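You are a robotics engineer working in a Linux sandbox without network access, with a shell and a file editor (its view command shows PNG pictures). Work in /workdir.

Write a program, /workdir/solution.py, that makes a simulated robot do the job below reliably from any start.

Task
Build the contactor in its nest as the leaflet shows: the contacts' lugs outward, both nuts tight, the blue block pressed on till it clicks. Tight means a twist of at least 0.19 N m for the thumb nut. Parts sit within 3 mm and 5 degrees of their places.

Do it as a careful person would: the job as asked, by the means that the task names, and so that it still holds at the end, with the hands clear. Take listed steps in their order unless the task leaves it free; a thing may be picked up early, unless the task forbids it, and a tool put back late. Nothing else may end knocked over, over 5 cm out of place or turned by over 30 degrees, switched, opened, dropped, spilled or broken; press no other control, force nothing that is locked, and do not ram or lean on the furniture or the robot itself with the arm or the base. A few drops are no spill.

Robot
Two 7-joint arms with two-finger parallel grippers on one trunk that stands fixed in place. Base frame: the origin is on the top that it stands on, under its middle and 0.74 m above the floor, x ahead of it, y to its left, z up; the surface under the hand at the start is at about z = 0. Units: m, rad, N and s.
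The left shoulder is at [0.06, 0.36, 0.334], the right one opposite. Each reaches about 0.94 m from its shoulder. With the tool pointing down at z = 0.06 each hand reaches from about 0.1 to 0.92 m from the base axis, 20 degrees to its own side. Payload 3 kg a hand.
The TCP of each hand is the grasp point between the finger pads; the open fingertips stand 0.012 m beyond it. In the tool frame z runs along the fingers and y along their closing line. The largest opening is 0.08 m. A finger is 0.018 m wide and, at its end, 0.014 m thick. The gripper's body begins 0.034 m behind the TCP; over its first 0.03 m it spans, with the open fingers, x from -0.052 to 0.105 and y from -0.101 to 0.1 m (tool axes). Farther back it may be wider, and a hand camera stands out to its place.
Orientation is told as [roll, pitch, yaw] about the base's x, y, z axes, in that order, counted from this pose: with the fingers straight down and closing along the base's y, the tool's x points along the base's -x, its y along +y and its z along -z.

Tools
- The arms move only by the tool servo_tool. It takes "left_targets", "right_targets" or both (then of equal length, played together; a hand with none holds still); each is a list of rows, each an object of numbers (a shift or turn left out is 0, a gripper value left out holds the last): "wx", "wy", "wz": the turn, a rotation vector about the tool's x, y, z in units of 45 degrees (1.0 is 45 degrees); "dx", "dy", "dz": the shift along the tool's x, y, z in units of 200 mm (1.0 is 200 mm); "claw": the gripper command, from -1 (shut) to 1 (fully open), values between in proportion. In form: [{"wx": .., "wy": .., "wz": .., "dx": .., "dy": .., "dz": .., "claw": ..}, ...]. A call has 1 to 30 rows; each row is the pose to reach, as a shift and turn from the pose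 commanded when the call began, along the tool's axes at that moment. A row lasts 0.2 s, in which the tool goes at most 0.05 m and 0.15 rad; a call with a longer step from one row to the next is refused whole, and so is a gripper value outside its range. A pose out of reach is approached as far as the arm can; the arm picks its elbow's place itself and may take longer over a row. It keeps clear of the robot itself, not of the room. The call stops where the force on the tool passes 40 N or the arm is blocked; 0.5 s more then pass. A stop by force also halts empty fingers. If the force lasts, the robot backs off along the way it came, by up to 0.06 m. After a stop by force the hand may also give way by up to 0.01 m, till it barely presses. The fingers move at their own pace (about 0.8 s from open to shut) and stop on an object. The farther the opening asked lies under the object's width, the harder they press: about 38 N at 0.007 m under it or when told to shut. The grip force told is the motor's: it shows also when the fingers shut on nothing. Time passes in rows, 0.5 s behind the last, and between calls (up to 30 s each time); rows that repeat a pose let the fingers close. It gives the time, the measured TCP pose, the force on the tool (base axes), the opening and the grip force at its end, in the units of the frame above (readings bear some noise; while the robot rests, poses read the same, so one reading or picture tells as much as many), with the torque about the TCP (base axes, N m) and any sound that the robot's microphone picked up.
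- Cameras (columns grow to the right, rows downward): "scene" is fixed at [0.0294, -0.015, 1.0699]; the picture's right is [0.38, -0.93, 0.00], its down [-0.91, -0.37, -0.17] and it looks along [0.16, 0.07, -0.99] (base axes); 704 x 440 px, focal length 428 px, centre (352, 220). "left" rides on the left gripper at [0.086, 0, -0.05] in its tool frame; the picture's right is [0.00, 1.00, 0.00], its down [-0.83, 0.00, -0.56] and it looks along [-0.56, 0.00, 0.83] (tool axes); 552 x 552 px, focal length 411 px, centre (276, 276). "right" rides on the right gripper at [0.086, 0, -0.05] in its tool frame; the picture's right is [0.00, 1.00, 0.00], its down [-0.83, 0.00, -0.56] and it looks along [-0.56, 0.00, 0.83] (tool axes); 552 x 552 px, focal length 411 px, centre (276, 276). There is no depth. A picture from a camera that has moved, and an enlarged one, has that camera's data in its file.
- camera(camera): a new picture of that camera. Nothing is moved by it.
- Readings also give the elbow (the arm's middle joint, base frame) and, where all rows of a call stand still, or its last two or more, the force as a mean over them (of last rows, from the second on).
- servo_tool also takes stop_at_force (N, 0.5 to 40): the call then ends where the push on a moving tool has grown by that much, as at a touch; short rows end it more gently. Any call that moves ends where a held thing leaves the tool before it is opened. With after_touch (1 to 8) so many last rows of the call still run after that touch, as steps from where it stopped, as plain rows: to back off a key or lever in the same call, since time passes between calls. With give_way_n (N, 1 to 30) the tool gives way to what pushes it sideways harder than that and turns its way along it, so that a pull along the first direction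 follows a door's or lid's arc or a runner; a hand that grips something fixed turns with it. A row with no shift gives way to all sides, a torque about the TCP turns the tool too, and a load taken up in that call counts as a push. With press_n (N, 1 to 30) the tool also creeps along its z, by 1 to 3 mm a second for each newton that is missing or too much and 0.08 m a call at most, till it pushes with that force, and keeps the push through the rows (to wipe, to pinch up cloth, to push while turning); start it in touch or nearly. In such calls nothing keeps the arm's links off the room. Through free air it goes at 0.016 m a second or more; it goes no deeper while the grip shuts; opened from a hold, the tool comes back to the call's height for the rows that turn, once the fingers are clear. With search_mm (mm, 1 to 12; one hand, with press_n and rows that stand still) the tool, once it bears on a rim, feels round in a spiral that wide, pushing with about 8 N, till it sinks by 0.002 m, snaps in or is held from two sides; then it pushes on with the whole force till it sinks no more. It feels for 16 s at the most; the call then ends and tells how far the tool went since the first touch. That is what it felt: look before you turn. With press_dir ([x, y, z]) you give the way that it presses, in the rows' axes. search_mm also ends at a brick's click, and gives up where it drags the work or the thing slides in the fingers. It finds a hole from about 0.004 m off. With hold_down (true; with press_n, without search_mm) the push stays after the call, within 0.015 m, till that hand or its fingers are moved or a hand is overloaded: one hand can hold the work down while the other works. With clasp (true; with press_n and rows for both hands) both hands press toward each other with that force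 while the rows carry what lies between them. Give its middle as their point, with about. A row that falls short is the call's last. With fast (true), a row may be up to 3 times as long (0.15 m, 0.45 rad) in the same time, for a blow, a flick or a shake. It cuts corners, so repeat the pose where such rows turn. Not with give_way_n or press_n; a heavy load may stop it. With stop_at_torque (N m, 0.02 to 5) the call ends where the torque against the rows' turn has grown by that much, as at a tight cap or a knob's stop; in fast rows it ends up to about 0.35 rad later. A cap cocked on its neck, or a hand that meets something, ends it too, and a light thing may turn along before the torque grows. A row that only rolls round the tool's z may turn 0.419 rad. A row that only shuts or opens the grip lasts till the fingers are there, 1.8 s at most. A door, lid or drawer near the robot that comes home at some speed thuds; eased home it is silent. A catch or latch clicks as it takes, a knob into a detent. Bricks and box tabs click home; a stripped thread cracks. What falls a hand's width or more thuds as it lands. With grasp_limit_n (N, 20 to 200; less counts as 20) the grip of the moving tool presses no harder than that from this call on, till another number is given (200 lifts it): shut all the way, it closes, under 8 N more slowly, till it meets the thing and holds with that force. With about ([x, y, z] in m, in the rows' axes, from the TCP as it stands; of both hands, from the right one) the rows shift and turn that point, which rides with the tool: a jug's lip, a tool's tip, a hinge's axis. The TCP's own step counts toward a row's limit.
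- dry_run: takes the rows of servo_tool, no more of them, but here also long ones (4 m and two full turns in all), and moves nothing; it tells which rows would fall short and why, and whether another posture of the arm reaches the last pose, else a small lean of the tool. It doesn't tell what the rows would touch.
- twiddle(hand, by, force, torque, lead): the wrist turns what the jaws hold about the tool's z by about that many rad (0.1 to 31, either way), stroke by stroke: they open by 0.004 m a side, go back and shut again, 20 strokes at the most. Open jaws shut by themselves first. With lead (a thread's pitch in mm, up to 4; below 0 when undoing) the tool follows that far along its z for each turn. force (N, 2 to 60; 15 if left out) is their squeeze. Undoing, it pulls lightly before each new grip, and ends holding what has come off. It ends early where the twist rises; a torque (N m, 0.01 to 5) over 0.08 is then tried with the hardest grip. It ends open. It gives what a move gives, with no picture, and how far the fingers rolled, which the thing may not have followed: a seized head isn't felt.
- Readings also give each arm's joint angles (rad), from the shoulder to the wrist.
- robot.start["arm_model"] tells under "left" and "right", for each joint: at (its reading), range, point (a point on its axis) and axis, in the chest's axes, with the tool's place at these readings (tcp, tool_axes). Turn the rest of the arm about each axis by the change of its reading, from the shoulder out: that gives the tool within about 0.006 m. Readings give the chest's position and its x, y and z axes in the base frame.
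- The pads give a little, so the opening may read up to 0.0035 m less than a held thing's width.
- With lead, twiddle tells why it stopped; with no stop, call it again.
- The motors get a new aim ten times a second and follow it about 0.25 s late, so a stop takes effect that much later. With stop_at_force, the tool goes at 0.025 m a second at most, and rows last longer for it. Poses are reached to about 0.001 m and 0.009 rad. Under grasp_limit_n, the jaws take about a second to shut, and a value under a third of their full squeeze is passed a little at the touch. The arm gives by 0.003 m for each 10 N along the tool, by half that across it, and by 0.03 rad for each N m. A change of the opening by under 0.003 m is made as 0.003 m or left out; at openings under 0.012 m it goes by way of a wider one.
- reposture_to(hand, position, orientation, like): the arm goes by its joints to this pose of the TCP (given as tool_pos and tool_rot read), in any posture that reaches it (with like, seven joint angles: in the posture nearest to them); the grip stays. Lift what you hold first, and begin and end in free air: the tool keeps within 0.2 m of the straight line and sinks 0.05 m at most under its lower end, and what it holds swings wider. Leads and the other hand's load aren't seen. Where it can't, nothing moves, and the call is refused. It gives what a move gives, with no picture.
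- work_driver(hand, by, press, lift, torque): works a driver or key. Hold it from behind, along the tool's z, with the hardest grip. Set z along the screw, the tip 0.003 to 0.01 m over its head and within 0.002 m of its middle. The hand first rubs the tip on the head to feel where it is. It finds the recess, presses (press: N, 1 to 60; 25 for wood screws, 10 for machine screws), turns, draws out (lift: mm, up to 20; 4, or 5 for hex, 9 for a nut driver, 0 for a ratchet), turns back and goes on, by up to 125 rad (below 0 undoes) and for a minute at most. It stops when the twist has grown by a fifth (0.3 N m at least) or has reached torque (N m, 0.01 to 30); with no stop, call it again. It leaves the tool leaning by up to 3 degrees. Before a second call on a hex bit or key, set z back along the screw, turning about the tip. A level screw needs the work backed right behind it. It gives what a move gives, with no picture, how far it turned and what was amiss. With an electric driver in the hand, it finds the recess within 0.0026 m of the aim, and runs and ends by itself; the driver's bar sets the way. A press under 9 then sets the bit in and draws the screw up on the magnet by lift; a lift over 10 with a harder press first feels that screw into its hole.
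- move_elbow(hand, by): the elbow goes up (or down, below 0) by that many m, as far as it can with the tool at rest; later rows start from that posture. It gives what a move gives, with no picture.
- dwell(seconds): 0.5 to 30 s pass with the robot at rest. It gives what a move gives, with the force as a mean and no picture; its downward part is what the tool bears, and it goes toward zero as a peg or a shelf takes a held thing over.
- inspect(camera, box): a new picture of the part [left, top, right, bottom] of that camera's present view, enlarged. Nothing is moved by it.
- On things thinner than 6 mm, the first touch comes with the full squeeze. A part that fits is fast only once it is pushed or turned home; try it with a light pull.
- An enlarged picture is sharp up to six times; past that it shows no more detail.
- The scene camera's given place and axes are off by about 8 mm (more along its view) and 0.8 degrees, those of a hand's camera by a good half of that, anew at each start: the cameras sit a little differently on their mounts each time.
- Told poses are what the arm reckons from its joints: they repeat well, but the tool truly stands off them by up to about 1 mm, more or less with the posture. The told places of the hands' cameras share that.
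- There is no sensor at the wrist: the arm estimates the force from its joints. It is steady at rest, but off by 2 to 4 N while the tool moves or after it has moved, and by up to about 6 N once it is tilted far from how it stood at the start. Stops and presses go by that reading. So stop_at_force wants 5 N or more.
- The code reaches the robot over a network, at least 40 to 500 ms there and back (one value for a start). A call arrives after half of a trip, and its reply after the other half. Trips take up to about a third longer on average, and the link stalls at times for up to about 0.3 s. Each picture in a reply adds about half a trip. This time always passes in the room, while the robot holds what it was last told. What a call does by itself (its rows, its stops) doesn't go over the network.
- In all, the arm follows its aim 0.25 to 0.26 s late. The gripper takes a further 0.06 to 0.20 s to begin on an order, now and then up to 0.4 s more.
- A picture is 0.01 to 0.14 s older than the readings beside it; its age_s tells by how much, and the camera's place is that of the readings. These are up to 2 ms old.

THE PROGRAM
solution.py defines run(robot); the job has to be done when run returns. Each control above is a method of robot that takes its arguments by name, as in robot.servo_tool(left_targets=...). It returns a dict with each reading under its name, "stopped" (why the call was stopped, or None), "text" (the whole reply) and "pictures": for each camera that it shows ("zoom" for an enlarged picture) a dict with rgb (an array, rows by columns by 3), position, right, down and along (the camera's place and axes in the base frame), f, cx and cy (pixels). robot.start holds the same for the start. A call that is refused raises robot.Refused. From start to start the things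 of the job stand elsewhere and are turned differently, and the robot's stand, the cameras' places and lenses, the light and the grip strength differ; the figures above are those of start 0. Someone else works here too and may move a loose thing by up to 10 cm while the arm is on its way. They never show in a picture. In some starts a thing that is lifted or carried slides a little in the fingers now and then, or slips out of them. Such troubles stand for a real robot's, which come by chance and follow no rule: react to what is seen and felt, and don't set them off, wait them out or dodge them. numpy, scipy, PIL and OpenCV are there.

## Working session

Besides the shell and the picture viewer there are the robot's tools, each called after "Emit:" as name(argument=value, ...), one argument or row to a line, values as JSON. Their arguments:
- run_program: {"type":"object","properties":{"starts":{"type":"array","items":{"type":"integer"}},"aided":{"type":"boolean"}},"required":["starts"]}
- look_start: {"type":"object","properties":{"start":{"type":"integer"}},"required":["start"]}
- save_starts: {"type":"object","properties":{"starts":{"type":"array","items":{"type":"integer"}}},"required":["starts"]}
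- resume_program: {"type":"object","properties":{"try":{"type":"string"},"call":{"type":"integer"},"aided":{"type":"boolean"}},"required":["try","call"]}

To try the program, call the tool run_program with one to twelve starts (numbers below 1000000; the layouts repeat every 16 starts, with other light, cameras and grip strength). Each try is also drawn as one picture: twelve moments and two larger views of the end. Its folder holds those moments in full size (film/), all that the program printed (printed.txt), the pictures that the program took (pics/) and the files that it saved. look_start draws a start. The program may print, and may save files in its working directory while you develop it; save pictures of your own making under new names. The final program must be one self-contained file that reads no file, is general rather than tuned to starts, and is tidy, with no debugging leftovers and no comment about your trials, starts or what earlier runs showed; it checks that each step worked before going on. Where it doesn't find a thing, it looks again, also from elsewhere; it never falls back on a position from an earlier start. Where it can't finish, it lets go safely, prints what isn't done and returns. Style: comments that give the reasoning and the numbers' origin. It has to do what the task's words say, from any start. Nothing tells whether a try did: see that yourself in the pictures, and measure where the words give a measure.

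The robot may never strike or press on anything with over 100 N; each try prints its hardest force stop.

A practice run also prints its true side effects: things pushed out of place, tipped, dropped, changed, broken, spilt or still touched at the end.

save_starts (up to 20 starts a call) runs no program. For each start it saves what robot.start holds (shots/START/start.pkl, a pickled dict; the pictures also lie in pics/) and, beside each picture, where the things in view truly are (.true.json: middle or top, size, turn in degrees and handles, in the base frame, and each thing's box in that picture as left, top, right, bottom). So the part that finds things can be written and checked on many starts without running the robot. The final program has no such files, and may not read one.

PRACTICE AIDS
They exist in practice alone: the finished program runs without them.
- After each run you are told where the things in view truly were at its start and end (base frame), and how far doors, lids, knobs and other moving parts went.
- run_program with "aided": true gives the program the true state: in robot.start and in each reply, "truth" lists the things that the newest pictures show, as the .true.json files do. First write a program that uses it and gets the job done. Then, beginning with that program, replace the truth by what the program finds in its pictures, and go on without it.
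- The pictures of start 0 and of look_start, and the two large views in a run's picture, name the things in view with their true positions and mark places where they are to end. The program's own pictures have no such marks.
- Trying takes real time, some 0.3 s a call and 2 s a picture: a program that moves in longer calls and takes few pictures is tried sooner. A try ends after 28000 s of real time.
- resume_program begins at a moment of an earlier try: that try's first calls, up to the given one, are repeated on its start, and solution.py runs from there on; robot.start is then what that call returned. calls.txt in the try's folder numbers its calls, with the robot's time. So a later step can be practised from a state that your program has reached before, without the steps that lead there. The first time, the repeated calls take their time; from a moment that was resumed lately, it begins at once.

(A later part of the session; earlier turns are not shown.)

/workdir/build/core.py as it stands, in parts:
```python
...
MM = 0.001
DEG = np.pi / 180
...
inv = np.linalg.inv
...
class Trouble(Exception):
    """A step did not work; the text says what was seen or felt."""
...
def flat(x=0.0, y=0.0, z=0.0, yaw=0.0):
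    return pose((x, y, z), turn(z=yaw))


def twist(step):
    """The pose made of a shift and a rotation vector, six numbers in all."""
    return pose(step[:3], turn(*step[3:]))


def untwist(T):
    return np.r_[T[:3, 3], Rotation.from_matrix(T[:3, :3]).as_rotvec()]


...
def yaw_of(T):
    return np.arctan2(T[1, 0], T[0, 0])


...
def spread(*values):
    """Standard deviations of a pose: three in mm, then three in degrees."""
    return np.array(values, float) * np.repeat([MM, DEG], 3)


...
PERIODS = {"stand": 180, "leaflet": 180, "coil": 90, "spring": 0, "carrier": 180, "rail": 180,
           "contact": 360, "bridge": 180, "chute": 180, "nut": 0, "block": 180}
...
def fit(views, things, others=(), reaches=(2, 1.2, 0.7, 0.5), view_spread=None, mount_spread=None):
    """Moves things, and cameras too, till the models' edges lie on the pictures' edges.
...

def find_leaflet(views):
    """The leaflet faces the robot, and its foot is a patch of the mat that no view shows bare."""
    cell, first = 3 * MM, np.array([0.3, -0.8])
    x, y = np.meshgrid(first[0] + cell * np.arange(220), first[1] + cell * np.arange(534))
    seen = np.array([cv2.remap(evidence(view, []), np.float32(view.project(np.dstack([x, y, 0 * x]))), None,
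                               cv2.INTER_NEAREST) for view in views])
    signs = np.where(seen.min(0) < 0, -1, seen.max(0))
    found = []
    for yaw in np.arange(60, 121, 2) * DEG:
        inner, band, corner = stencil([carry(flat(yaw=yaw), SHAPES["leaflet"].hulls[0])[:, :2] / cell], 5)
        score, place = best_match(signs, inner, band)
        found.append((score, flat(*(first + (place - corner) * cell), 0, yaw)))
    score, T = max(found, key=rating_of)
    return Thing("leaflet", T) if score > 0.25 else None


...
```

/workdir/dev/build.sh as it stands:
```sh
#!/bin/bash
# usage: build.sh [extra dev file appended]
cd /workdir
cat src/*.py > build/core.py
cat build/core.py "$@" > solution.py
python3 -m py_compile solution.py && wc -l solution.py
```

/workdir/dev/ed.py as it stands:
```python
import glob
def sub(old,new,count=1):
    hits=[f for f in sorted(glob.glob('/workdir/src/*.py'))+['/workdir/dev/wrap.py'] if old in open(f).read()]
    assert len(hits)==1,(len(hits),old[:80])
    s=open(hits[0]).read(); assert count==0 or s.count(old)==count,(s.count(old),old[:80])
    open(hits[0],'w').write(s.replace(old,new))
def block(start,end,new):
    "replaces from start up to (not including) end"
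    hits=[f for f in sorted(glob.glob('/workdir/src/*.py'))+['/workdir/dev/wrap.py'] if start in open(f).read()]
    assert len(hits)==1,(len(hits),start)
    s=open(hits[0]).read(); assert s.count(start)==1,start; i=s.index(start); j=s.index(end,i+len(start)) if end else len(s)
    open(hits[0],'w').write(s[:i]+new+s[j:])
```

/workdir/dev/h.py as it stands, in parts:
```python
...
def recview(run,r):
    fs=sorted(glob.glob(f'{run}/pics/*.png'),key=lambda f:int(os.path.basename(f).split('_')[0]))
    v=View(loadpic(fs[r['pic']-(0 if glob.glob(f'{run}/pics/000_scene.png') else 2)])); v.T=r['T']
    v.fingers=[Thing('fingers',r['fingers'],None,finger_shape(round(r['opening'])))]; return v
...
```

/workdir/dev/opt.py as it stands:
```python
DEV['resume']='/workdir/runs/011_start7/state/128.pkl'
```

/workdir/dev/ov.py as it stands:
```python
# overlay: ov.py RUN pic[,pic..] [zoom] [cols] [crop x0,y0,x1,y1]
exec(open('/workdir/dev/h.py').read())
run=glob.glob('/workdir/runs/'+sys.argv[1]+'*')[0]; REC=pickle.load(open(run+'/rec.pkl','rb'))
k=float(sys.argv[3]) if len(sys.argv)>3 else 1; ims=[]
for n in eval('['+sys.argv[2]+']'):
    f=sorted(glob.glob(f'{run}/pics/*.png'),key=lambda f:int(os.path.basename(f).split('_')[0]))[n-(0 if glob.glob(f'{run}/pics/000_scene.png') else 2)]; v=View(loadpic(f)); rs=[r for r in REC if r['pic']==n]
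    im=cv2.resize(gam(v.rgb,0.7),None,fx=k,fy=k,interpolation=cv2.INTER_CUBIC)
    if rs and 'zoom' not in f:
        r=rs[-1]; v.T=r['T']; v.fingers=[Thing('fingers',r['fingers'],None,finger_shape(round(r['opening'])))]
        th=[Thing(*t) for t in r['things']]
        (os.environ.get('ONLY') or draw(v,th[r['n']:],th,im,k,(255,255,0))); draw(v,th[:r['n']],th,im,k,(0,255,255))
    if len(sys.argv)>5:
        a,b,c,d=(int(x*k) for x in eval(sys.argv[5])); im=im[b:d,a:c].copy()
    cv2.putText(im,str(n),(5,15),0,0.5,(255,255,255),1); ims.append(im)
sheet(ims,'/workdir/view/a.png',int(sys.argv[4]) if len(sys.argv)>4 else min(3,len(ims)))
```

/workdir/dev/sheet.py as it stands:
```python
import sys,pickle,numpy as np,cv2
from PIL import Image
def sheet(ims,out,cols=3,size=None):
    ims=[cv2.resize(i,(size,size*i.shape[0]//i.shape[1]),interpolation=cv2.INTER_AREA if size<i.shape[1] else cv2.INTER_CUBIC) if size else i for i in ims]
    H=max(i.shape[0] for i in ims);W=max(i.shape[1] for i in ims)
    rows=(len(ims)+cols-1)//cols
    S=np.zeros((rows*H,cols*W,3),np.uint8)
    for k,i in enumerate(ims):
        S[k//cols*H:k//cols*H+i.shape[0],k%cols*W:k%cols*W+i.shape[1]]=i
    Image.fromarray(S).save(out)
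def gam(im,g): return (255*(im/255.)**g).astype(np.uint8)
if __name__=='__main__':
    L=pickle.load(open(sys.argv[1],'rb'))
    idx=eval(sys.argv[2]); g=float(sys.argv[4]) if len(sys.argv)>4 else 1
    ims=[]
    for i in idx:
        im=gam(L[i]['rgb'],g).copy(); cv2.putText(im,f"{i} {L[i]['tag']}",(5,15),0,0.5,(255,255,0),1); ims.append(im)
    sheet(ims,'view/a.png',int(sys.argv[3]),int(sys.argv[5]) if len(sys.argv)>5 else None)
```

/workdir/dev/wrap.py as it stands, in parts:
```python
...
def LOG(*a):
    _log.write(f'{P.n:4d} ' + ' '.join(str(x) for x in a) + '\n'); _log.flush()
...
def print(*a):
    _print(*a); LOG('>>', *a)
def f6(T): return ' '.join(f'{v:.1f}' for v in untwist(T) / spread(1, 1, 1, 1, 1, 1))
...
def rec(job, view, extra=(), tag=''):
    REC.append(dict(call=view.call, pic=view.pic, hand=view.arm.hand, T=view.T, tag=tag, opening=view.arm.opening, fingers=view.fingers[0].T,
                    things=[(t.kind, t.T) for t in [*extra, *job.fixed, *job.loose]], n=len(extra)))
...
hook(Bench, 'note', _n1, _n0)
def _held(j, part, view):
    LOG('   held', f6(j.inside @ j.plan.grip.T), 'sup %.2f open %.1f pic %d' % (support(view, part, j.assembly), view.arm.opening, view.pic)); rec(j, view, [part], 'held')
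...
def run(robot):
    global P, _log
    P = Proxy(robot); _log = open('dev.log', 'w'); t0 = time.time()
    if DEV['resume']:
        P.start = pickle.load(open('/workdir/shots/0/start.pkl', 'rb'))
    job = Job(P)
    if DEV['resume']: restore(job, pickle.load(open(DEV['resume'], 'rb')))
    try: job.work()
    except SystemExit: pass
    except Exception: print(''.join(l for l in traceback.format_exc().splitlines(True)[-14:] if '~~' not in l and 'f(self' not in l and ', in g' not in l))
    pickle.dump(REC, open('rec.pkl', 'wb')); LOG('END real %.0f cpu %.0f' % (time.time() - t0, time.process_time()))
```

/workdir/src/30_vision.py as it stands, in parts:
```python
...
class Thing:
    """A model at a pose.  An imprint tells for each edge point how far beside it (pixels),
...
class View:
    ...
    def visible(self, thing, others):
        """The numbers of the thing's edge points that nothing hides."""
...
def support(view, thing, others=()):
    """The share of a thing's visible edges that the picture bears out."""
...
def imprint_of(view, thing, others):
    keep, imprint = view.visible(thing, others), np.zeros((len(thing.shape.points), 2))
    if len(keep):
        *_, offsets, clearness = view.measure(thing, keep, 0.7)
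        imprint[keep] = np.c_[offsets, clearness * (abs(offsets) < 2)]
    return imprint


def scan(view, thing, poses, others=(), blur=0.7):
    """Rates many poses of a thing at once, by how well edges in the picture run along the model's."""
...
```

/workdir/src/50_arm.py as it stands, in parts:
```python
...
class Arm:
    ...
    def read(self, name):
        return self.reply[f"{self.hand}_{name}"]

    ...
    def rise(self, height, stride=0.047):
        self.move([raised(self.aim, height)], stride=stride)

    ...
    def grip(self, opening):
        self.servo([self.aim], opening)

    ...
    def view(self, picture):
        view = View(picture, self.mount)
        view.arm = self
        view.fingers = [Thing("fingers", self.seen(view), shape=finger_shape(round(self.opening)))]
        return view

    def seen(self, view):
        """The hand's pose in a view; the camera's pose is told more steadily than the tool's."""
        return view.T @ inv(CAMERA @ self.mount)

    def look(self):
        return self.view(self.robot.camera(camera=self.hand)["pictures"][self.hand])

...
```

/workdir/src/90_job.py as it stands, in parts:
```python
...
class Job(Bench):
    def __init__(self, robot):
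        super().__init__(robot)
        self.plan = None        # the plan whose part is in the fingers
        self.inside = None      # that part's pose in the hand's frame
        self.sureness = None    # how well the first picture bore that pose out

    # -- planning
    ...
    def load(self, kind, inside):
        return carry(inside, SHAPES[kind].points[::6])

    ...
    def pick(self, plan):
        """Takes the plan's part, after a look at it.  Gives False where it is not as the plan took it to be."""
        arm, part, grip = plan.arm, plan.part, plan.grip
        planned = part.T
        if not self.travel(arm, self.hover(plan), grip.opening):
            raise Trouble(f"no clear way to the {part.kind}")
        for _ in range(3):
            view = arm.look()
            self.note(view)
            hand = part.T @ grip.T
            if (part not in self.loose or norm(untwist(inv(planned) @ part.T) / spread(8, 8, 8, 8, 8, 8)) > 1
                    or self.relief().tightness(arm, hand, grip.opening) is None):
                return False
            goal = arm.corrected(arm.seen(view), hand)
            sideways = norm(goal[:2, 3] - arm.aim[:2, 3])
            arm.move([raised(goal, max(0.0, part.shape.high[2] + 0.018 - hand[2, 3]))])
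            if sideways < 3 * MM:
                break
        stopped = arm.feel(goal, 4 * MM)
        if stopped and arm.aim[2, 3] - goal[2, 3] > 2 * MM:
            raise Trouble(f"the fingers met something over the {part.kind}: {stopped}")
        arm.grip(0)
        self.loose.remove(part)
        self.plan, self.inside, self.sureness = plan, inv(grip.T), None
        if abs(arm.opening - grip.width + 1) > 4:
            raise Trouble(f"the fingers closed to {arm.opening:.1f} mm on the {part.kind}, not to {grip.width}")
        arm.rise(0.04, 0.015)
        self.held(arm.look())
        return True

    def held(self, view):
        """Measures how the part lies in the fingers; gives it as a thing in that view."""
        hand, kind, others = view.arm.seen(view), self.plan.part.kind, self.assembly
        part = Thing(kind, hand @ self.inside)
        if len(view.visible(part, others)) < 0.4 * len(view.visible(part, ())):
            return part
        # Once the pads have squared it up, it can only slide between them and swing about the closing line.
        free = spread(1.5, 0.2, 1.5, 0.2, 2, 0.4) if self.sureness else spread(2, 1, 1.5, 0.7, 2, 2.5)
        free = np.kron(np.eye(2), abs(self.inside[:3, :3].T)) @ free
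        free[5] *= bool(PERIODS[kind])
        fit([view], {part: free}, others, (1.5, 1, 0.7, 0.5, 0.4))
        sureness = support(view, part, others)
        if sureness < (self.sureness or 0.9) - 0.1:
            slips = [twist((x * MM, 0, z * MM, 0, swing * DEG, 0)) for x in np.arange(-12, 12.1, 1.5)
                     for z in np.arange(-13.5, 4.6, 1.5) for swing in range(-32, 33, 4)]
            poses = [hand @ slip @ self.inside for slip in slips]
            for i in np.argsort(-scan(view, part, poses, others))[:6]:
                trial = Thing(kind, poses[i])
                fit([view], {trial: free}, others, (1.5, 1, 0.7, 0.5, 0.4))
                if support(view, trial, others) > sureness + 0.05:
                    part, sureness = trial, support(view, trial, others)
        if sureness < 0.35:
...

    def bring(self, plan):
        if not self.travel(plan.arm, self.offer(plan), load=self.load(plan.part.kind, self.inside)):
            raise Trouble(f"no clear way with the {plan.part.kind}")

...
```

```bash
cd /workdir && cat > dev/t.py <<'EOF'
exec(open('/workdir/dev/ed.py').read())
sub('''

def find_leaflet(views):''','''

def follow(view, part, others):
    """Follows a held part by its imprint, as the camera rides with the fingers.  Gives the support.

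    Between the pads a part can slide and swing about the closing line, and turn a little about the hand's axis.
    """
    hand = view.fingers[0].T
    inside, pads = inv(hand) @ part.T, flat(z=-8 * MM)

    def settled(T, freedom, reaches):
        trial = Thing(part.kind, T, part.imprint)
        free = np.kron(np.eye(2), abs(inside[:3, :3].T)) @ spread(1, 0.3, 1, 0.3, 1, 0.7) * freedom
        fit([view], {trial: free * (1, 1, 1, 1, 1, bool(PERIODS[part.kind]))}, others, reaches)
        return support(view, trial, others), trial.T

    sureness, part.T = settled(part.T, 0.3, (0.7, 0.5, 0.3, 0.2))
    if sureness < 0.6:      # a part that stayed put has 0.55 and more, one that slid under 0.3
        slips = [twist((x * MM, 0, z * MM, 0, swing * DEG, roll * DEG)) for x in np.arange(-9, 9.1, 1.5)
                 for z in np.arange(-9, 4.6, 1.5) for swing, roll in itertools.product(range(-24, 25, 3), (-4, 0, 4))]
        poses = [hand @ pads @ slip @ inv(pads) @ inside for slip in slips]
        starts = [part.T] + [poses[i] for i in np.argsort(-scan(view, part, poses, others))[:8]]
        best, T = max((settled(T, 2, (1.5, 1, 0.7, 0.5, 0.3, 0.2, 0.2)) for T in starts), key=rating_of)
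        if best > sureness + 0.12:
            sureness, part.T = best, T
    return sureness


def find_leaflet(views):''')
EOF
python3 dev/t.py
cat > dev/t_held.py <<'EOF'
exec(open('/workdir/dev/h.py').read())
run=glob.glob('/workdir/runs/'+sys.argv[1]+'*')[0]; REC=[r for r in pickle.load(open(run+'/rec.pkl','rb')) if r['tag']=='held']
groups=[]; rng=np.random.default_rng(0)
for r in REC:
    if not groups or r['pic']-groups[-1][-1]['pic']>1: groups.append([])
    groups[-1].append(r)
for g in groups:
    r=g[0]; v=recview(run,r); kind,T=r['things'][0]; part=Thing(kind,T); inside0=inv(r['fingers'])@T
    imp=imprint_of(v,part,[]); inside=inside0; out=f'{kind}: '; t0=time.process_time()
    for r in g[1:4]:
        v=recview(run,r); others=[Thing(*t) for t in r['things'][1:] if t[0] in('frame','nest') or t[1][2,3]>0.008]
        slip=twist(rng.uniform(-1,1,6)*spread(4,0,3,0,8,2)*float(sys.argv[2]))
        part=Thing(kind,r['fingers']@slip@inside,imp); s1=follow(v,part,others)
        d=inv(r['fingers'])@part.T; dd=(d[:3,3]-inside0[:3,3])/MM; rr=untwist(d@inv(inside0))[3:]/DEG
        out+=f'[{s1:.2f}|'+' '.join(f'{x:.1f}' for x in dd)+'|'+' '.join(f'{x:.1f}' for x in rr)+'] '
    print(out,'%.1fs'%(time.process_time()-t0))
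EOF
python3 dev/t_held.py 014 1 | cut -c1-260;  python3 dev/t_held.py 011 0
```

```text
coil: [0.81|0.2 0.0 0.2|0.0 -0.0 0.1] [0.77|0.2 0.0 0.2|0.0 0.1 0.0] [0.77|0.2 0.0 0.2|0.1 0.0 -0.1]  1.2s
carrier: [0.93|0.1 -0.0 0.0|-0.0 -0.1 -0.0]  0.6s
spring: [0.69|0.3 -0.1 0.0|0.4 0.3 0.2]  0.3s
spring: [0.59|0.1 -0.2 0.1|0.1 0.1 -4.8] [0.62|-0.1 -0.1 0.0|-0.3 0.0 -0.7] [0.58|-0.1 -0.0 0.0|-0.3 0.1 0.5]  1.0s
carrier: [0.67|0.5 -0.0 -2.5|-0.1 0.0 -0.1] [0.41|4.9 0.1 -0.1|0.2 -0.6 -1.2] [0.76|0.3 -0.1 -3.5|-0.1 -0.4 -0.1]  0.9s
rail: [0.82|-0.1 0.1 -1.2|0.1 0.1 3.0] [0.82|-0.2 0.1 -1.2|0.1 0.2 3.1] [0.85|-0.1 0.1 -1.2|0.1 0.2 3.1]  1.5s
rail: [0.81|-0.2 0.0 -0.0|-0.1 0.4 0.0] [0.82|-0.1 0.0 -0.0|-0.0 0.4 0.0] [0.83|-0.1 0.0 -0.0|-0.0 0.3 0.0]  1.4s
contact: [0.77|0.6 -0.0 0.3|0.3 0.2 0.6] [0.83|0.1 0.1 0.1|0.1 0.2 -0.2] [0.81|0.1 0.1 0.1|0.2 0.5 -0.2]  0.9s
contact: [0.75|0.5 0.0 0.4|0.2 -0.4 -0.3] [0.77|0.4 0.1 0.3|0.1 0.0 0.1] [0.81|0.2 0.1 0.1|0.1 -0.1 0.0]  0.9s
contact: [0.94|0.1 -0.0 -0.0|-0.1 -0.1 -0.2] [0.93|0.2 -0.0 0.1|-0.1 -0.2 0.0] [0.94|0.2 -0.0 0.1|-0.1 -0.3 -0.0]  1.0s
contact: [0.86|0.3 0.1 0.1|0.3 -0.2 -0.1] [0.84|0.2 0.1 0.0|0.4 0.0 -0.1] [0.84|0.2 0.1 0.0|0.4 0.2 -0.1]  1.0s
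contact: [0.61|-0.1 -0.1 1.0|-0.1 6.6 0.7] [0.94|-0.0 0.1 -0.1|0.1 0.2 -0.1] [0.93|0.1 0.0 -0.0|0.1 0.2 0.0]  0.7s
contact: [0.80|0.5 -0.1 0.2|0.1 -0.0 0.4] [0.71|0.5 -0.1 0.2|0.2 0.0 0.2] [0.79|0.3 -0.1 0.1|0.1 0.1 0.5]  1.0s
bridge: [0.84|-0.4 0.0 -0.3|0.1 0.2 -0.1] [0.78|-0.4 -0.0 -0.2|0.3 0.2 -0.5] [0.78|-0.2 -0.0 -0.1|-0.2 0.1 0.3]  1.2s
bridge: [0.82|0.4 -0.0 0.4|-0.1 -0.2 0.4]  0.0s
bridge: [0.95|0.2 0.1 0.1|0.2 -0.1 -0.3] [0.88|0.0 0.1 0.0|0.1 0.1 -0.1] [0.79|-0.1 0.0 -0.0|0.2 0.5 -0.3]  1.4s
bridge: [0.81|-0.1 0.0 -0.1|0.0 0.1 -0.0]  0.5s
bridge: [0.77|0.4 0.0 0.2|0.1 0.3 -0.2] [0.76|0.3 0.1 0.2|0.2 0.3 -0.4] [0.80|0.9 0.3 0.6|-0.1 0.2 0.2]  1.3s
contact: [0.73|-0.2 0.0 -0.2|-0.0 0.0 -0.0]  0.0s
contact: [0.92|0.0 0.0 0.1|0.1 -0.0 0.1]  0.0s
chute: [0.93|0.0 0.0 -0.0|-0.0 -0.1 0.0]  0.0s
coil: [0.80|1.8 0.4 -2.2|0.8 -3.9 0.2] [0.72|1.8 0.5 -2.1|0.9 -3.9 0.1] [0.72|1.8 0.4 -2.1|0.8 -3.9 0.3]  1.3s
```

```bash
cd /workdir && cat > dev/t.py <<'EOF'
exec(open('/workdir/dev/ed.py').read())
block('''    sureness, part.T = settled(part.T, 0.3''','''def find_leaflet''','''    def searched(T, stride, blur):
        steps = np.arange(-6, 7) * stride
        slips = np.array([pads @ twist((x * MM, 0, z * MM, 0, 2.5 * swing * DEG, roll * DEG)) @ inv(pads)
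                          for x, z, swing, roll in itertools.product(steps, steps, steps, steps[4:9:2])])
        poses = hand @ slips @ inv(hand) @ T
        starts = [T, *poses[np.argsort(-scan(view, part, poses, others, blur))[:10]]]
        return max((settled(start, 2, np.array([2, 1.4, 1, 0.7, 0.5, 0.3]) * blur) for start in starts), key=rating_of)

    sureness, part.T = settled(part.T, 0.3, (0.7, 0.5, 0.3, 0.2))
    if sureness < 0.7:      # a part that stayed put has 0.55 and more, one that slid under 0.3
        best, T = searched(searched(part.T, 1.5, 0.7)[1], 0.6, 0.3)
        if best > sureness + 0.1:
            sureness, part.T = best, T
    return sureness


''')
EOF
python3 dev/t.py; python3 dev/t_held.py 014 1 | cut -c1-260
```

```text
coil: [0.81|0.2 0.0 0.2|0.0 -0.0 0.0] [0.77|0.2 0.0 0.2|0.1 0.1 -0.0] [0.77|0.2 0.0 0.2|0.1 0.0 -0.1]  3.2s
carrier: [0.93|0.1 -0.0 0.0|-0.0 -0.1 -0.0]  1.4s
spring: [0.70|0.3 -0.1 0.0|0.4 0.1 0.2]  0.7s
spring: [0.61|-0.1 -0.1 0.0|-0.3 0.0 2.3] [0.62|-0.1 -0.1 0.0|-0.3 -0.0 -0.7] [0.61|-0.1 -0.1 0.0|-0.3 0.1 -1.3]  2.3s
carrier: [0.72|0.2 -0.1 -3.5|-0.1 -0.2 -0.1] [0.68|1.1 -0.0 -3.5|-0.1 -1.7 -0.1] [0.76|0.3 -0.1 -3.4|-0.1 -0.4 -0.1]  2.2s
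rail: [0.82|-0.2 0.1 -1.2|0.1 0.1 3.0] [0.82|-0.1 0.1 -1.2|0.1 0.1 3.1] [0.85|-0.1 0.1 -1.2|0.1 0.2 3.1]  4.0s
rail: [0.81|-0.2 0.0 -0.0|-0.1 0.3 0.0] [0.83|-0.1 0.0 -0.0|-0.0 0.4 0.0] [0.83|-0.2 0.0 -0.0|-0.0 0.4 0.0]  4.3s
contact: [0.76|0.4 0.0 0.2|0.4 0.4 0.3] [0.83|0.0 0.1 0.0|0.2 0.7 0.0] [0.81|0.1 0.1 0.1|0.1 0.2 -0.3]  2.3s
contact: [0.75|0.2 0.1 0.1|0.5 -0.2 -0.6] [0.77|0.4 0.1 0.3|0.1 -0.2 0.0] [0.81|0.2 0.1 0.1|0.2 -0.1 -0.0]  2.2s
contact: [0.94|0.1 -0.0 -0.0|-0.2 -0.1 -0.2] [0.93|0.3 -0.0 0.1|-0.1 -0.4 -0.0] [0.94|0.2 -0.0 0.1|-0.1 -0.2 -0.0]  2.5s
contact: [0.85|0.3 0.1 0.0|0.3 0.1 -0.1] [0.85|0.4 0.1 0.1|0.6 -0.1 -0.3] [0.83|0.2 0.1 0.1|0.5 0.1 -0.1]  2.4s
contact: [0.94|-0.0 0.1 -0.1|0.1 0.2 -0.1] [0.94|-0.0 0.1 -0.1|0.1 0.2 -0.0] [0.94|-0.0 0.1 -0.1|0.1 0.3 -0.1]  2.4s
contact: [0.80|0.4 -0.1 0.2|0.1 0.0 0.4] [0.71|0.5 -0.1 0.2|0.2 0.0 0.2] [0.78|0.5 -0.1 0.2|0.1 -0.1 0.3]  2.5s
bridge: [0.83|-0.4 0.0 -0.2|0.1 0.1 -0.1] [0.77|-0.2 -0.0 -0.1|0.0 0.2 -0.0] [0.78|-0.2 -0.0 -0.1|0.0 0.1 -0.1]  3.4s
bridge: [0.82|0.4 -0.0 0.4|-0.1 -0.2 0.4]  0.0s
bridge: [0.95|0.2 0.1 0.1|0.2 -0.1 -0.3] [0.89|-0.1 -0.0 -0.1|0.6 0.1 -0.8] [0.78|0.0 0.0 0.0|0.3 0.3 -0.3]  3.4s
bridge: [0.82|0.0 -0.0 0.0|0.0 -0.1 0.0]  1.5s
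bridge: [0.78|0.4 0.0 0.2|0.1 0.3 -0.2] [0.77|0.2 0.1 0.1|-0.1 0.3 0.1] [0.80|0.9 0.2 0.6|0.3 0.2 -0.4]  2.9s
```

```bash
cd /workdir && head -3 runs/014_start7/calls.txt | cut -c1-150; sed -n '126,132p' runs/014_start7/calls.txt | cut -c1-100; wc -l runs/014_start7/calls.txt; tail -2 runs/014_start7/calls.txt | cut -c1-100; cat > dev/t.py <<'EOF'
exec(open('/workdir/dev/ed.py').read())
block('''        arm.grip(0)
        self.loose.remove(part)''','''    def bring(self, plan):''','''        arm.grip(0)
        self.loose.remove(part)
        self.plan, self.inside = plan, inv(grip.T)
        if abs(arm.opening - grip.width + 1) > 4:
            raise Trouble(f"the fingers closed to {arm.opening:.1f} mm on the {part.kind}, not to {grip.width}")
        # The pads have squared the part up, and it still lies flat on the mat: the best time to measure it.
        view = arm.look()
        T = arm.seen(view) @ self.inside
        part = Thing(part.kind, flat(*T[:2, 3], 0, yaw_of(T)))
        fit([view], {part: spread(1.5, 1.5, 0.25, 0.05, 0.05, 2 * bool(PERIODS[part.kind]))}, self.assembly,
            (2, 1.5, 1, 0.7, 0.5, 0.4))
        if support(view, part, self.assembly) < 0.35:
            raise Trouble(f"the {part.kind} is not to be seen in the fingers")
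        self.inside, self.imprint = inv(arm.seen(view)) @ part.T, imprint_of(view, part, self.assembly)
        arm.rise(0.04, 0.015)
        return True

    def held(self, view):
        """Measures how the part lies in the fingers now; gives it as a thing in that view."""
        hand, others = view.arm.seen(view), self.assembly
        part = Thing(self.plan.part.kind, hand @ self.inside, self.imprint)
        if view.arm.opening < self.plan.grip.width - 5 or view.arm.opening < 1:
            raise Trouble(f"the {part.kind} has slipped out of the fingers")
        if len(view.visible(part, others)) > 0.4 * len(view.visible(part, ())):
            if follow(view, part, others) < 0.35:
                raise Trouble(f"the {part.kind} has turned in the fingers")
            self.inside = inv(hand) @ part.T
        return part

''')
sub('''        self.sureness = None    # how well the first picture bore that pose out
''','''        self.imprint = None     # how its edges showed when it was taken
''')
sub('''def _held(j, part, view):''','''_imp = imprint_of
def imprint_of(view, part, others):
    LOG('   took', f6(inv(view.arm.seen(view)) @ part.T @ JOB.plan.grip.T), 'z %.1f sup %.2f open %.1f pic %d' % (part.T[2, 3] * 1e3, support(view, part, others), view.arm.opening, view.pic)); rec(JOB, view, [part], 'held')
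    return _imp(view, part, others)
def _held(j, part, view):''')
sub('''    global P, _log
''','''    global P, _log, JOB
''')
sub('''    job = Job(P)
''','''    job = JOB = Job(P)
''')
EOF
python3 dev/t.py
```

```text
1 1.2 s servo_tool
2 3.3 s reposture_to
3 4.6 s servo_tool
126 165.8 s servo_tool
127 167.3 s servo_tool
128 167.6 s camera
129 168.1 s dry_run
130 168.3 s dry_run
131 173.4 s servo_tool
132 173.6 s camera
541 runs/014_start7/calls.txt
540 702.3 s camera
541 703.9 s servo_tool
```

```bash
cd /workdir && echo "DEV['resume']='/workdir/runs/014_start7/state/338.pkl'" > dev/opt.py && dev/build.sh dev/wrap.py dev/opt.py
cat > dev/lg.sh <<'EOF'
#!/bin/bash
# lg.sh RUN [pattern to drop]: compact dev log
f=$(ls -d /workdir/runs/$1*|head -1)/dev.log
grep -v "${2:-checkpoint}" $f | sed 's/\[servo_tool stopped: stopped in row \([0-9]*\) ([a-z]* hand): the force on the tool changed.*/[touch \1]/; s/  */ /g' | cut -c1-${W:-170}
EOF
chmod +x dev/lg.sh
```

```text
1615 solution.py
```

Emit:
resume_program(
  try="014_start7",
  call=466,
  aided=true,
)

```text
start 7: the program ran to its end; ended at 738 s after 99 calls; force stops 0; side effects: ct chute is still touched; picture: runs/015_start7/film.png
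truly, at the start (base frame, m): magnet coil middle [0.29, 0.213, 0.014], turned 29.0 degrees; return spring middle [0.144, 0.272, 0.007], turned 133.0 degrees; contact carrier middle [0.138, 0.17, 0.02], turned 20.0 degrees; contact bridge middle [0.191, -0.173, 0.006], turned 18.0 degrees; contact bridge middle [0.459, -0.131, 0.006], turned -51.0 degrees; contact bridge middle [0.444, 0.089, 0.006], turned 93.0 degrees; terminal rail middle [0.262, 0.373, 0.011], turned -90.0 degrees; fixed contact middle [0.201, -0.01, 0.01], turned -168.0 degrees; fixed contact middle [0.507, -0.352, 0.01], turned -89.0 degrees; fixed contact middle [0.445, 0.017, 0.01], turned -165.0 degrees; terminal rail middle [0.416, 0.394, 0.011], turned -160.0 degrees; fixed contact middle [0.387, -0.165, 0.01], turned 0.0 degrees; fixed contact middle [0.384, 0.069, 0.01], turned 1.0 degrees; fixed contact middle [0.15, 0.097, 0.01], turned 130.0 degrees; arc chute middle [0.439, 0.185, 0.02], turned -78.0 degrees; thumb nut middle [0.213, -0.102, 0.007], turned -96.0 degrees
truly, at the end (base frame, m): contact bridge middle [0.366, 0.058, 0.006], turned 4.0 degrees; contact bridge middle [0.366, 0.062, 0.025], turned -90.0 degrees; contact bridge middle [0.37, 0.024, 0.024], turned 3.0 degrees; fixed contact middle [0.212, 0.006, 0.017], turned -68.0 degrees; fixed contact middle [0.155, 0.109, 0.01], turned 161.0 degrees; terminal rail middle [0.39, 0.049, 0.013], turned -86.0 degrees; fixed contact middle [0.387, -0.165, 0.009], turned 0.0 degrees; fixed contact middle [0.281, -0.16, 0.01], turned 30.0 degrees; fixed contact middle [0.38, 0.092, 0.02], turned 58.0 degrees; arc chute middle [0.3, 0.05, 0.141], turned -90.0 degrees; thumb nut middle [0.213, -0.102, 0.007], turned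 -96.0 degrees; thumb nut middle [0.394, -0.074, 0.007], turned 47.0 degrees; auxiliary block middle [0.232, -0.335, 0.013], turned 68.0 degrees; magnet frame middle [0.3, 0.05, 0.063], turned -90.0 degrees; leaflet middle [0.609, -0.027, 0.133], turned -87.0 degrees
bridge sits [ 1.7 -2.8  1.5 -1.6  2.   4.1] 0.15
bridge sits [ 2.1 -0.6  0.3 -0.4 -1.8  2.1] 0.24
the chute stopped 10.7 mm over its seat; lining it up again
the chute stopped 33.5 mm over its seat; lining it up again
the chute stopped 43.6 mm over its seat; lining it up again
the chute stopped 10.4 mm over its seat; lining it up again
  File "solution.py", line 1519, in work
    self.advance(step)
  File "solution.py", line 1480, in advance
    self.build_in(plan)
  File "solution.py", line 1459, in build_in
    self.insert(plan)
  File "solution.py", line 1431, in insert
    raise Trouble(f"the {step.kind} does not go down onto its seat")
<run_path>.Trouble: the chute does not go down onto its seat
```

View /workdir/runs/015_start7/film.png

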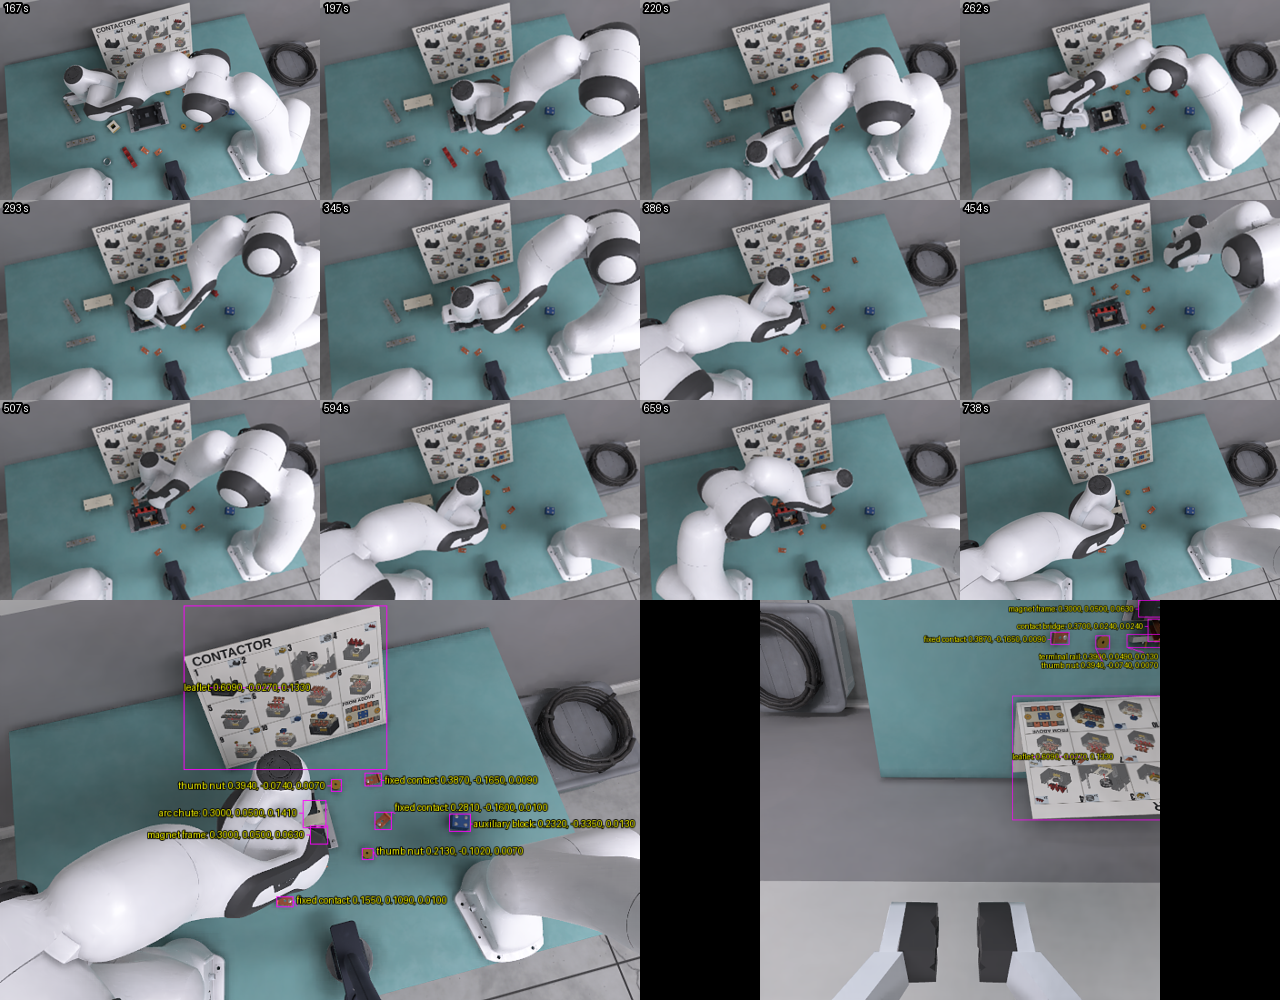

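```bash
cd /workdir && W=120 dev/lg.sh 015 | head -24; diff <(head -466 runs/014_start7/calls.txt) <(head -466 runs/015_start7/calls.txt) | head -8
```

```text
 1 PICK bridge left (320,-141,0) 90d w 45.8 hand (320,-141,17) 90d -> (-0,0,82) 0d drop 0.001
 8 took -0.2 0.1 -0.3 0.1 0.1 -0.1 z 0.1 sup 0.85 open 45.4 pic 4
 12 held 0.1 0.1 -1.6 0.2 -0.3 0.2 sup 0.92 open 45.0 pic 5
 12 off -1.7 -0.3 21.2 0.2 -0.5 0.1 frame sup 0.80 F [1.7, 1.6, 2.2]
 14 held 0.1 0.1 -1.6 0.3 -0.3 0.1 sup 0.89 open 45.0 pic 6
 14 off 0.4 0.1 18.0 0.4 -0.1 -1.3 frame sup 0.83 F [1.3, 1.1, 0.8]
 16 held 0.1 0.1 -1.6 0.3 -0.2 0.1 sup 0.89 open 45.0 pic 7
 16 off 0.5 0.6 14.5 -0.4 0.2 -0.0 frame sup 0.83 F [2.1, -1.4, -0.3]
 18 held 0.1 0.1 -1.6 0.3 -0.1 0.1 sup 0.88 open 45.0 pic 8
 18 off -0.1 -0.0 14.6 0.0 0.2 -0.3 frame sup 0.85 F [0.6, -1.2, -0.5]
 20 held 0.1 0.1 -1.6 0.2 0.0 0.1 sup 0.83 open 45.0 pic 9
 20 off -1.1 0.4 1.3 0.1 0.2 -0.1 frame sup 0.84 F [2.9, 1.3, 1.5]
 23 >> bridge sits [ 1.7 -2.8 1.5 -1.6 2. 4.1] 0.15
 25 PICK bridge left (458,-133,0) 129d w 15.8 hand (447,-143,19) 39d tilt 15 -> MAT (400,-140,0) 120d drop 0
 32 took 0.1 -0.0 -0.6 -0.0 0.0 0.5 z 0.2 sup 0.87 open 14.6 pic 12
 36 held 0.1 -0.0 -0.7 0.0 0.2 0.5 sup 0.66 open 14.6 pic 13
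 38 [touch 4]
 42 PICK bridge left (401,-142,0) 119d w 45.8 hand (401,-142,17) 119d -> (30,-0,82) 0d drop 0.001
 45 gone bridge (401,-142,0) 119d pic 15
 45 new bridge (404,-143,0) 125d pic 15
 46 PICK bridge left (404,-143,0) 125d w 45.8 hand (404,-143,17) 125d -> (30,-0,82) 0d drop 0.001
 53 took -1.7 0.2 -0.4 0.1 0.2 5.4 z 0.2 sup 0.61 open 45.4 pic 17
 57 held -1.6 0.2 -0.2 0.1 0.2 5.4 sup 0.82 open 45.4 pic 18
 57 off -3.7 -0.4 26.1 0.3 0.1 2.4 frame sup 0.76 F [0.6, -0.6, 1.6]
188,229c188,229
< 188 258.6 s servo_tool
< 189 258.8 s camera
< 190 260.2 s servo_tool
< 191 261.8 s servo_tool
< 192 262.9 s servo_tool
< 193 264.5 s servo_tool
< 194 264.7 s camera
```

```bash
cd /workdir && python3 dev/ov.py 015 14,15,16,17 1.6 4 "(165,130,395,490)"
```

```text
(no output)
```

View /workdir/view/a.png

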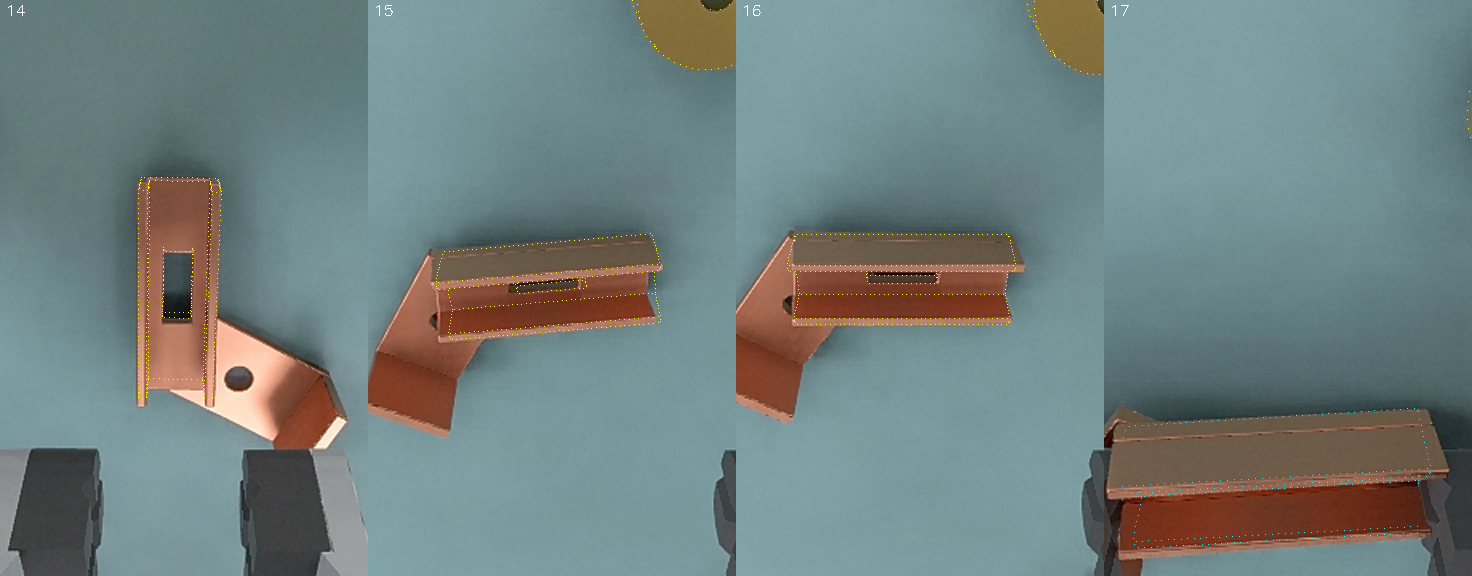

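```bash
cd /workdir && echo "" > dev/opt.py && dev/build.sh dev/wrap.py dev/opt.py
```

```text
1615 solution.py
```

Emit:
run_program(
  starts=[0,2],
  aided=true,
)

```text
start 0: the program ran to its end; ended at 206 s after 134 calls; force stops 0; side effects: ct coil is still touched; picture: runs/016_start0/film.png
truly, at the start (base frame, m): magnet coil middle [0.3, 0.317, 0.014], turned -12.0 degrees; return spring middle [0.442, 0.133, 0.007], turned -48.0 degrees; contact carrier middle [0.239, 0.444, 0.02], turned 132.0 degrees; contact bridge middle [0.369, -0.081, 0.006], turned 96.0 degrees; contact bridge middle [0.366, -0.15, 0.006], turned -35.0 degrees; contact bridge middle [0.251, -0.18, 0.006], turned 157.0 degrees; terminal rail middle [0.078, 0.163, 0.011], turned 91.0 degrees; fixed contact middle [0.12, 0.059, 0.01], turned 20.0 degrees; fixed contact middle [0.181, -0.248, 0.01], turned 59.0 degrees; fixed contact middle [0.154, -0.035, 0.01], turned -130.0 degrees; terminal rail middle [0.382, 0.448, 0.011], turned 160.0 degrees; fixed contact middle [0.396, 0.031, 0.01], turned 64.0 degrees; fixed contact middle [0.301, 0.011, 0.01], turned 18.0 degrees; fixed contact middle [0.335, -0.288, 0.01], turned 68.0 degrees; arc chute middle [0.412, 0.276, 0.02], turned 110.0 degrees; thumb nut middle [0.097, -0.078, 0.007], turned -80.0 degrees
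truly, at the end (base frame, m): magnet coil middle [0.3, 0.155, 0.062], turned -180.0 degrees; contact carrier middle [0.239, 0.444, 0.02], turned 132.0 degrees; contact bridge middle [0.369, -0.081, 0.006], turned 96.0 degrees; contact bridge middle [0.366, -0.15, 0.006], turned -35.0 degrees; contact bridge middle [0.251, -0.18, 0.006], turned 157.0 degrees; terminal rail middle [0.078, 0.163, 0.011], turned 91.0 degrees; fixed contact middle [0.12, 0.059, 0.01], turned 20.0 degrees; fixed contact middle [0.181, -0.248, 0.01], turned 59.0 degrees; fixed contact middle [0.154, -0.035, 0.01], turned -130.0 degrees; terminal rail middle [0.382, 0.448, 0.011], turned 160.0 degrees; fixed contact middle [0.281, -0.062, 0.01], turned 60.0 degrees; fixed contact middle [0.381, -0.023, 0.01], turned 29.0 degrees; fixed contact middle [0.335, -0.288, 0.01], turned 68.0 degrees; arc chute middle [0.412, 0.276, 0.02], turned 110.0 degrees; thumb nut middle [0.097, -0.078, 0.007], turned -80.0 degrees; thumb nut middle [0.159, 0.161, 0.007], turned 141.0 degrees
the coil stopped 34.4 mm over its seat; lining it up again
the coil stopped 34.4 mm over its seat; lining it up again
the coil stopped 34.4 mm over its seat; lining it up again
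the coil stopped 34.4 mm over its seat; lining it up again
  File "solution.py", line 1519, in work
    self.advance(step)
  File "solution.py", line 1480, in advance
    self.build_in(plan)
  File "solution.py", line 1459, in build_in
    self.insert(plan)
  File "solution.py", line 1431, in insert
    raise Trouble(f"the {step.kind} does not go down onto its seat")
<run_path>.Trouble: the coil does not go down onto its seat

start 2: the program ran to its end; ended at 475 s after 352 calls; force stops 0; side effects: ct carrier is still touched; picture: runs/016_start2/film.png
truly, at the start (base frame, m): magnet coil middle [0.417, 0.327, 0.014], turned -18.0 degrees; return spring middle [0.394, 0.081, 0.007], turned -88.0 degrees; contact carrier middle [0.108, 0.214, 0.02], turned 100.0 degrees; contact bridge middle [0.448, -0.237, 0.006], turned 48.0 degrees; contact bridge middle [0.343, -0.218, 0.006], turned 97.0 degrees; contact bridge middle [0.188, -0.266, 0.006], turned 83.0 degrees; terminal rail middle [0.227, 0.334, 0.011], turned 110.0 degrees; fixed contact middle [0.178, 0.109, 0.01], turned -171.0 degrees; fixed contact middle [0.136, 0.015, 0.01], turned -167.0 degrees; fixed contact middle [0.407, -0.122, 0.01], turned -145.0 degrees; terminal rail middle [0.251, 0.204, 0.011], turned 166.0 degrees; fixed contact middle [0.255, -0.377, 0.01], turned 102.0 degrees; fixed contact middle [0.184, -0.207, 0.01], turned -129.0 degrees; fixed contact middle [0.405, -0.068, 0.01], turned 75.0 degrees; arc chute middle [0.39, 0.199, 0.02], turned 60.0 degrees; thumb nut middle [0.523, -0.242, 0.007], turned -80.0 degrees
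truly, at the end (base frame, m): magnet coil middle [0.3, 0.049, 0.026], turned -90.0 degrees; return spring middle [0.299, 0.05, 0.048], turned -57.0 degrees; contact carrier middle [0.3, 0.046, 0.075], turned 91.0 degrees; contact bridge middle [0.188, -0.266, 0.006], turned 83.0 degrees; terminal rail middle [0.227, 0.334, 0.011], turned 110.0 degrees; fixed contact middle [0.178, 0.109, 0.01], turned -171.0 degrees; fixed contact middle [0.136, 0.015, 0.01], turned -167.0 degrees; terminal rail middle [0.251, 0.204, 0.011], turned 166.0 degrees; fixed contact middle [0.255, -0.377, 0.01], turned 102.0 degrees; fixed contact middle [0.184, -0.207, 0.01], turned -129.0 degrees; arc chute middle [0.39, 0.199, 0.02], turned 60.0 degrees; auxiliary block middle [0.232, -0.08, 0.013], turned -55.0 degrees; magnet frame middle [0.3, 0.05, 0.063], turned -90.0 degrees; leaflet middle [0.587, 0.129, 0.133], turned -82.0 degrees
coil sits [-0.  -0.3  0.2 -0.2 -0.3  0.1] 0.89
spring sits [-0.2  0.4 -0.1  1.  -0.8  0. ] 0.58
  File "solution.py", line 1480, in advance
    self.build_in(plan)
  File "solution.py", line 1459, in build_in
    self.insert(plan)
  File "solution.py", line 1423, in insert
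    goal = self.line_up(plan, [over + 5 * MM] * (attempt == 0) + [over] * 4)
  File "solution.py", line 1415, in line_up
    arm.move([raised(goal, height)], stride=0.01)
  File "solution.py", line 766, in move
    raise Trouble(f"the {self.hand} arm stopped on its way: {stopped}")
<run_path>.Trouble: the right arm stopped on its way: it fell short
```

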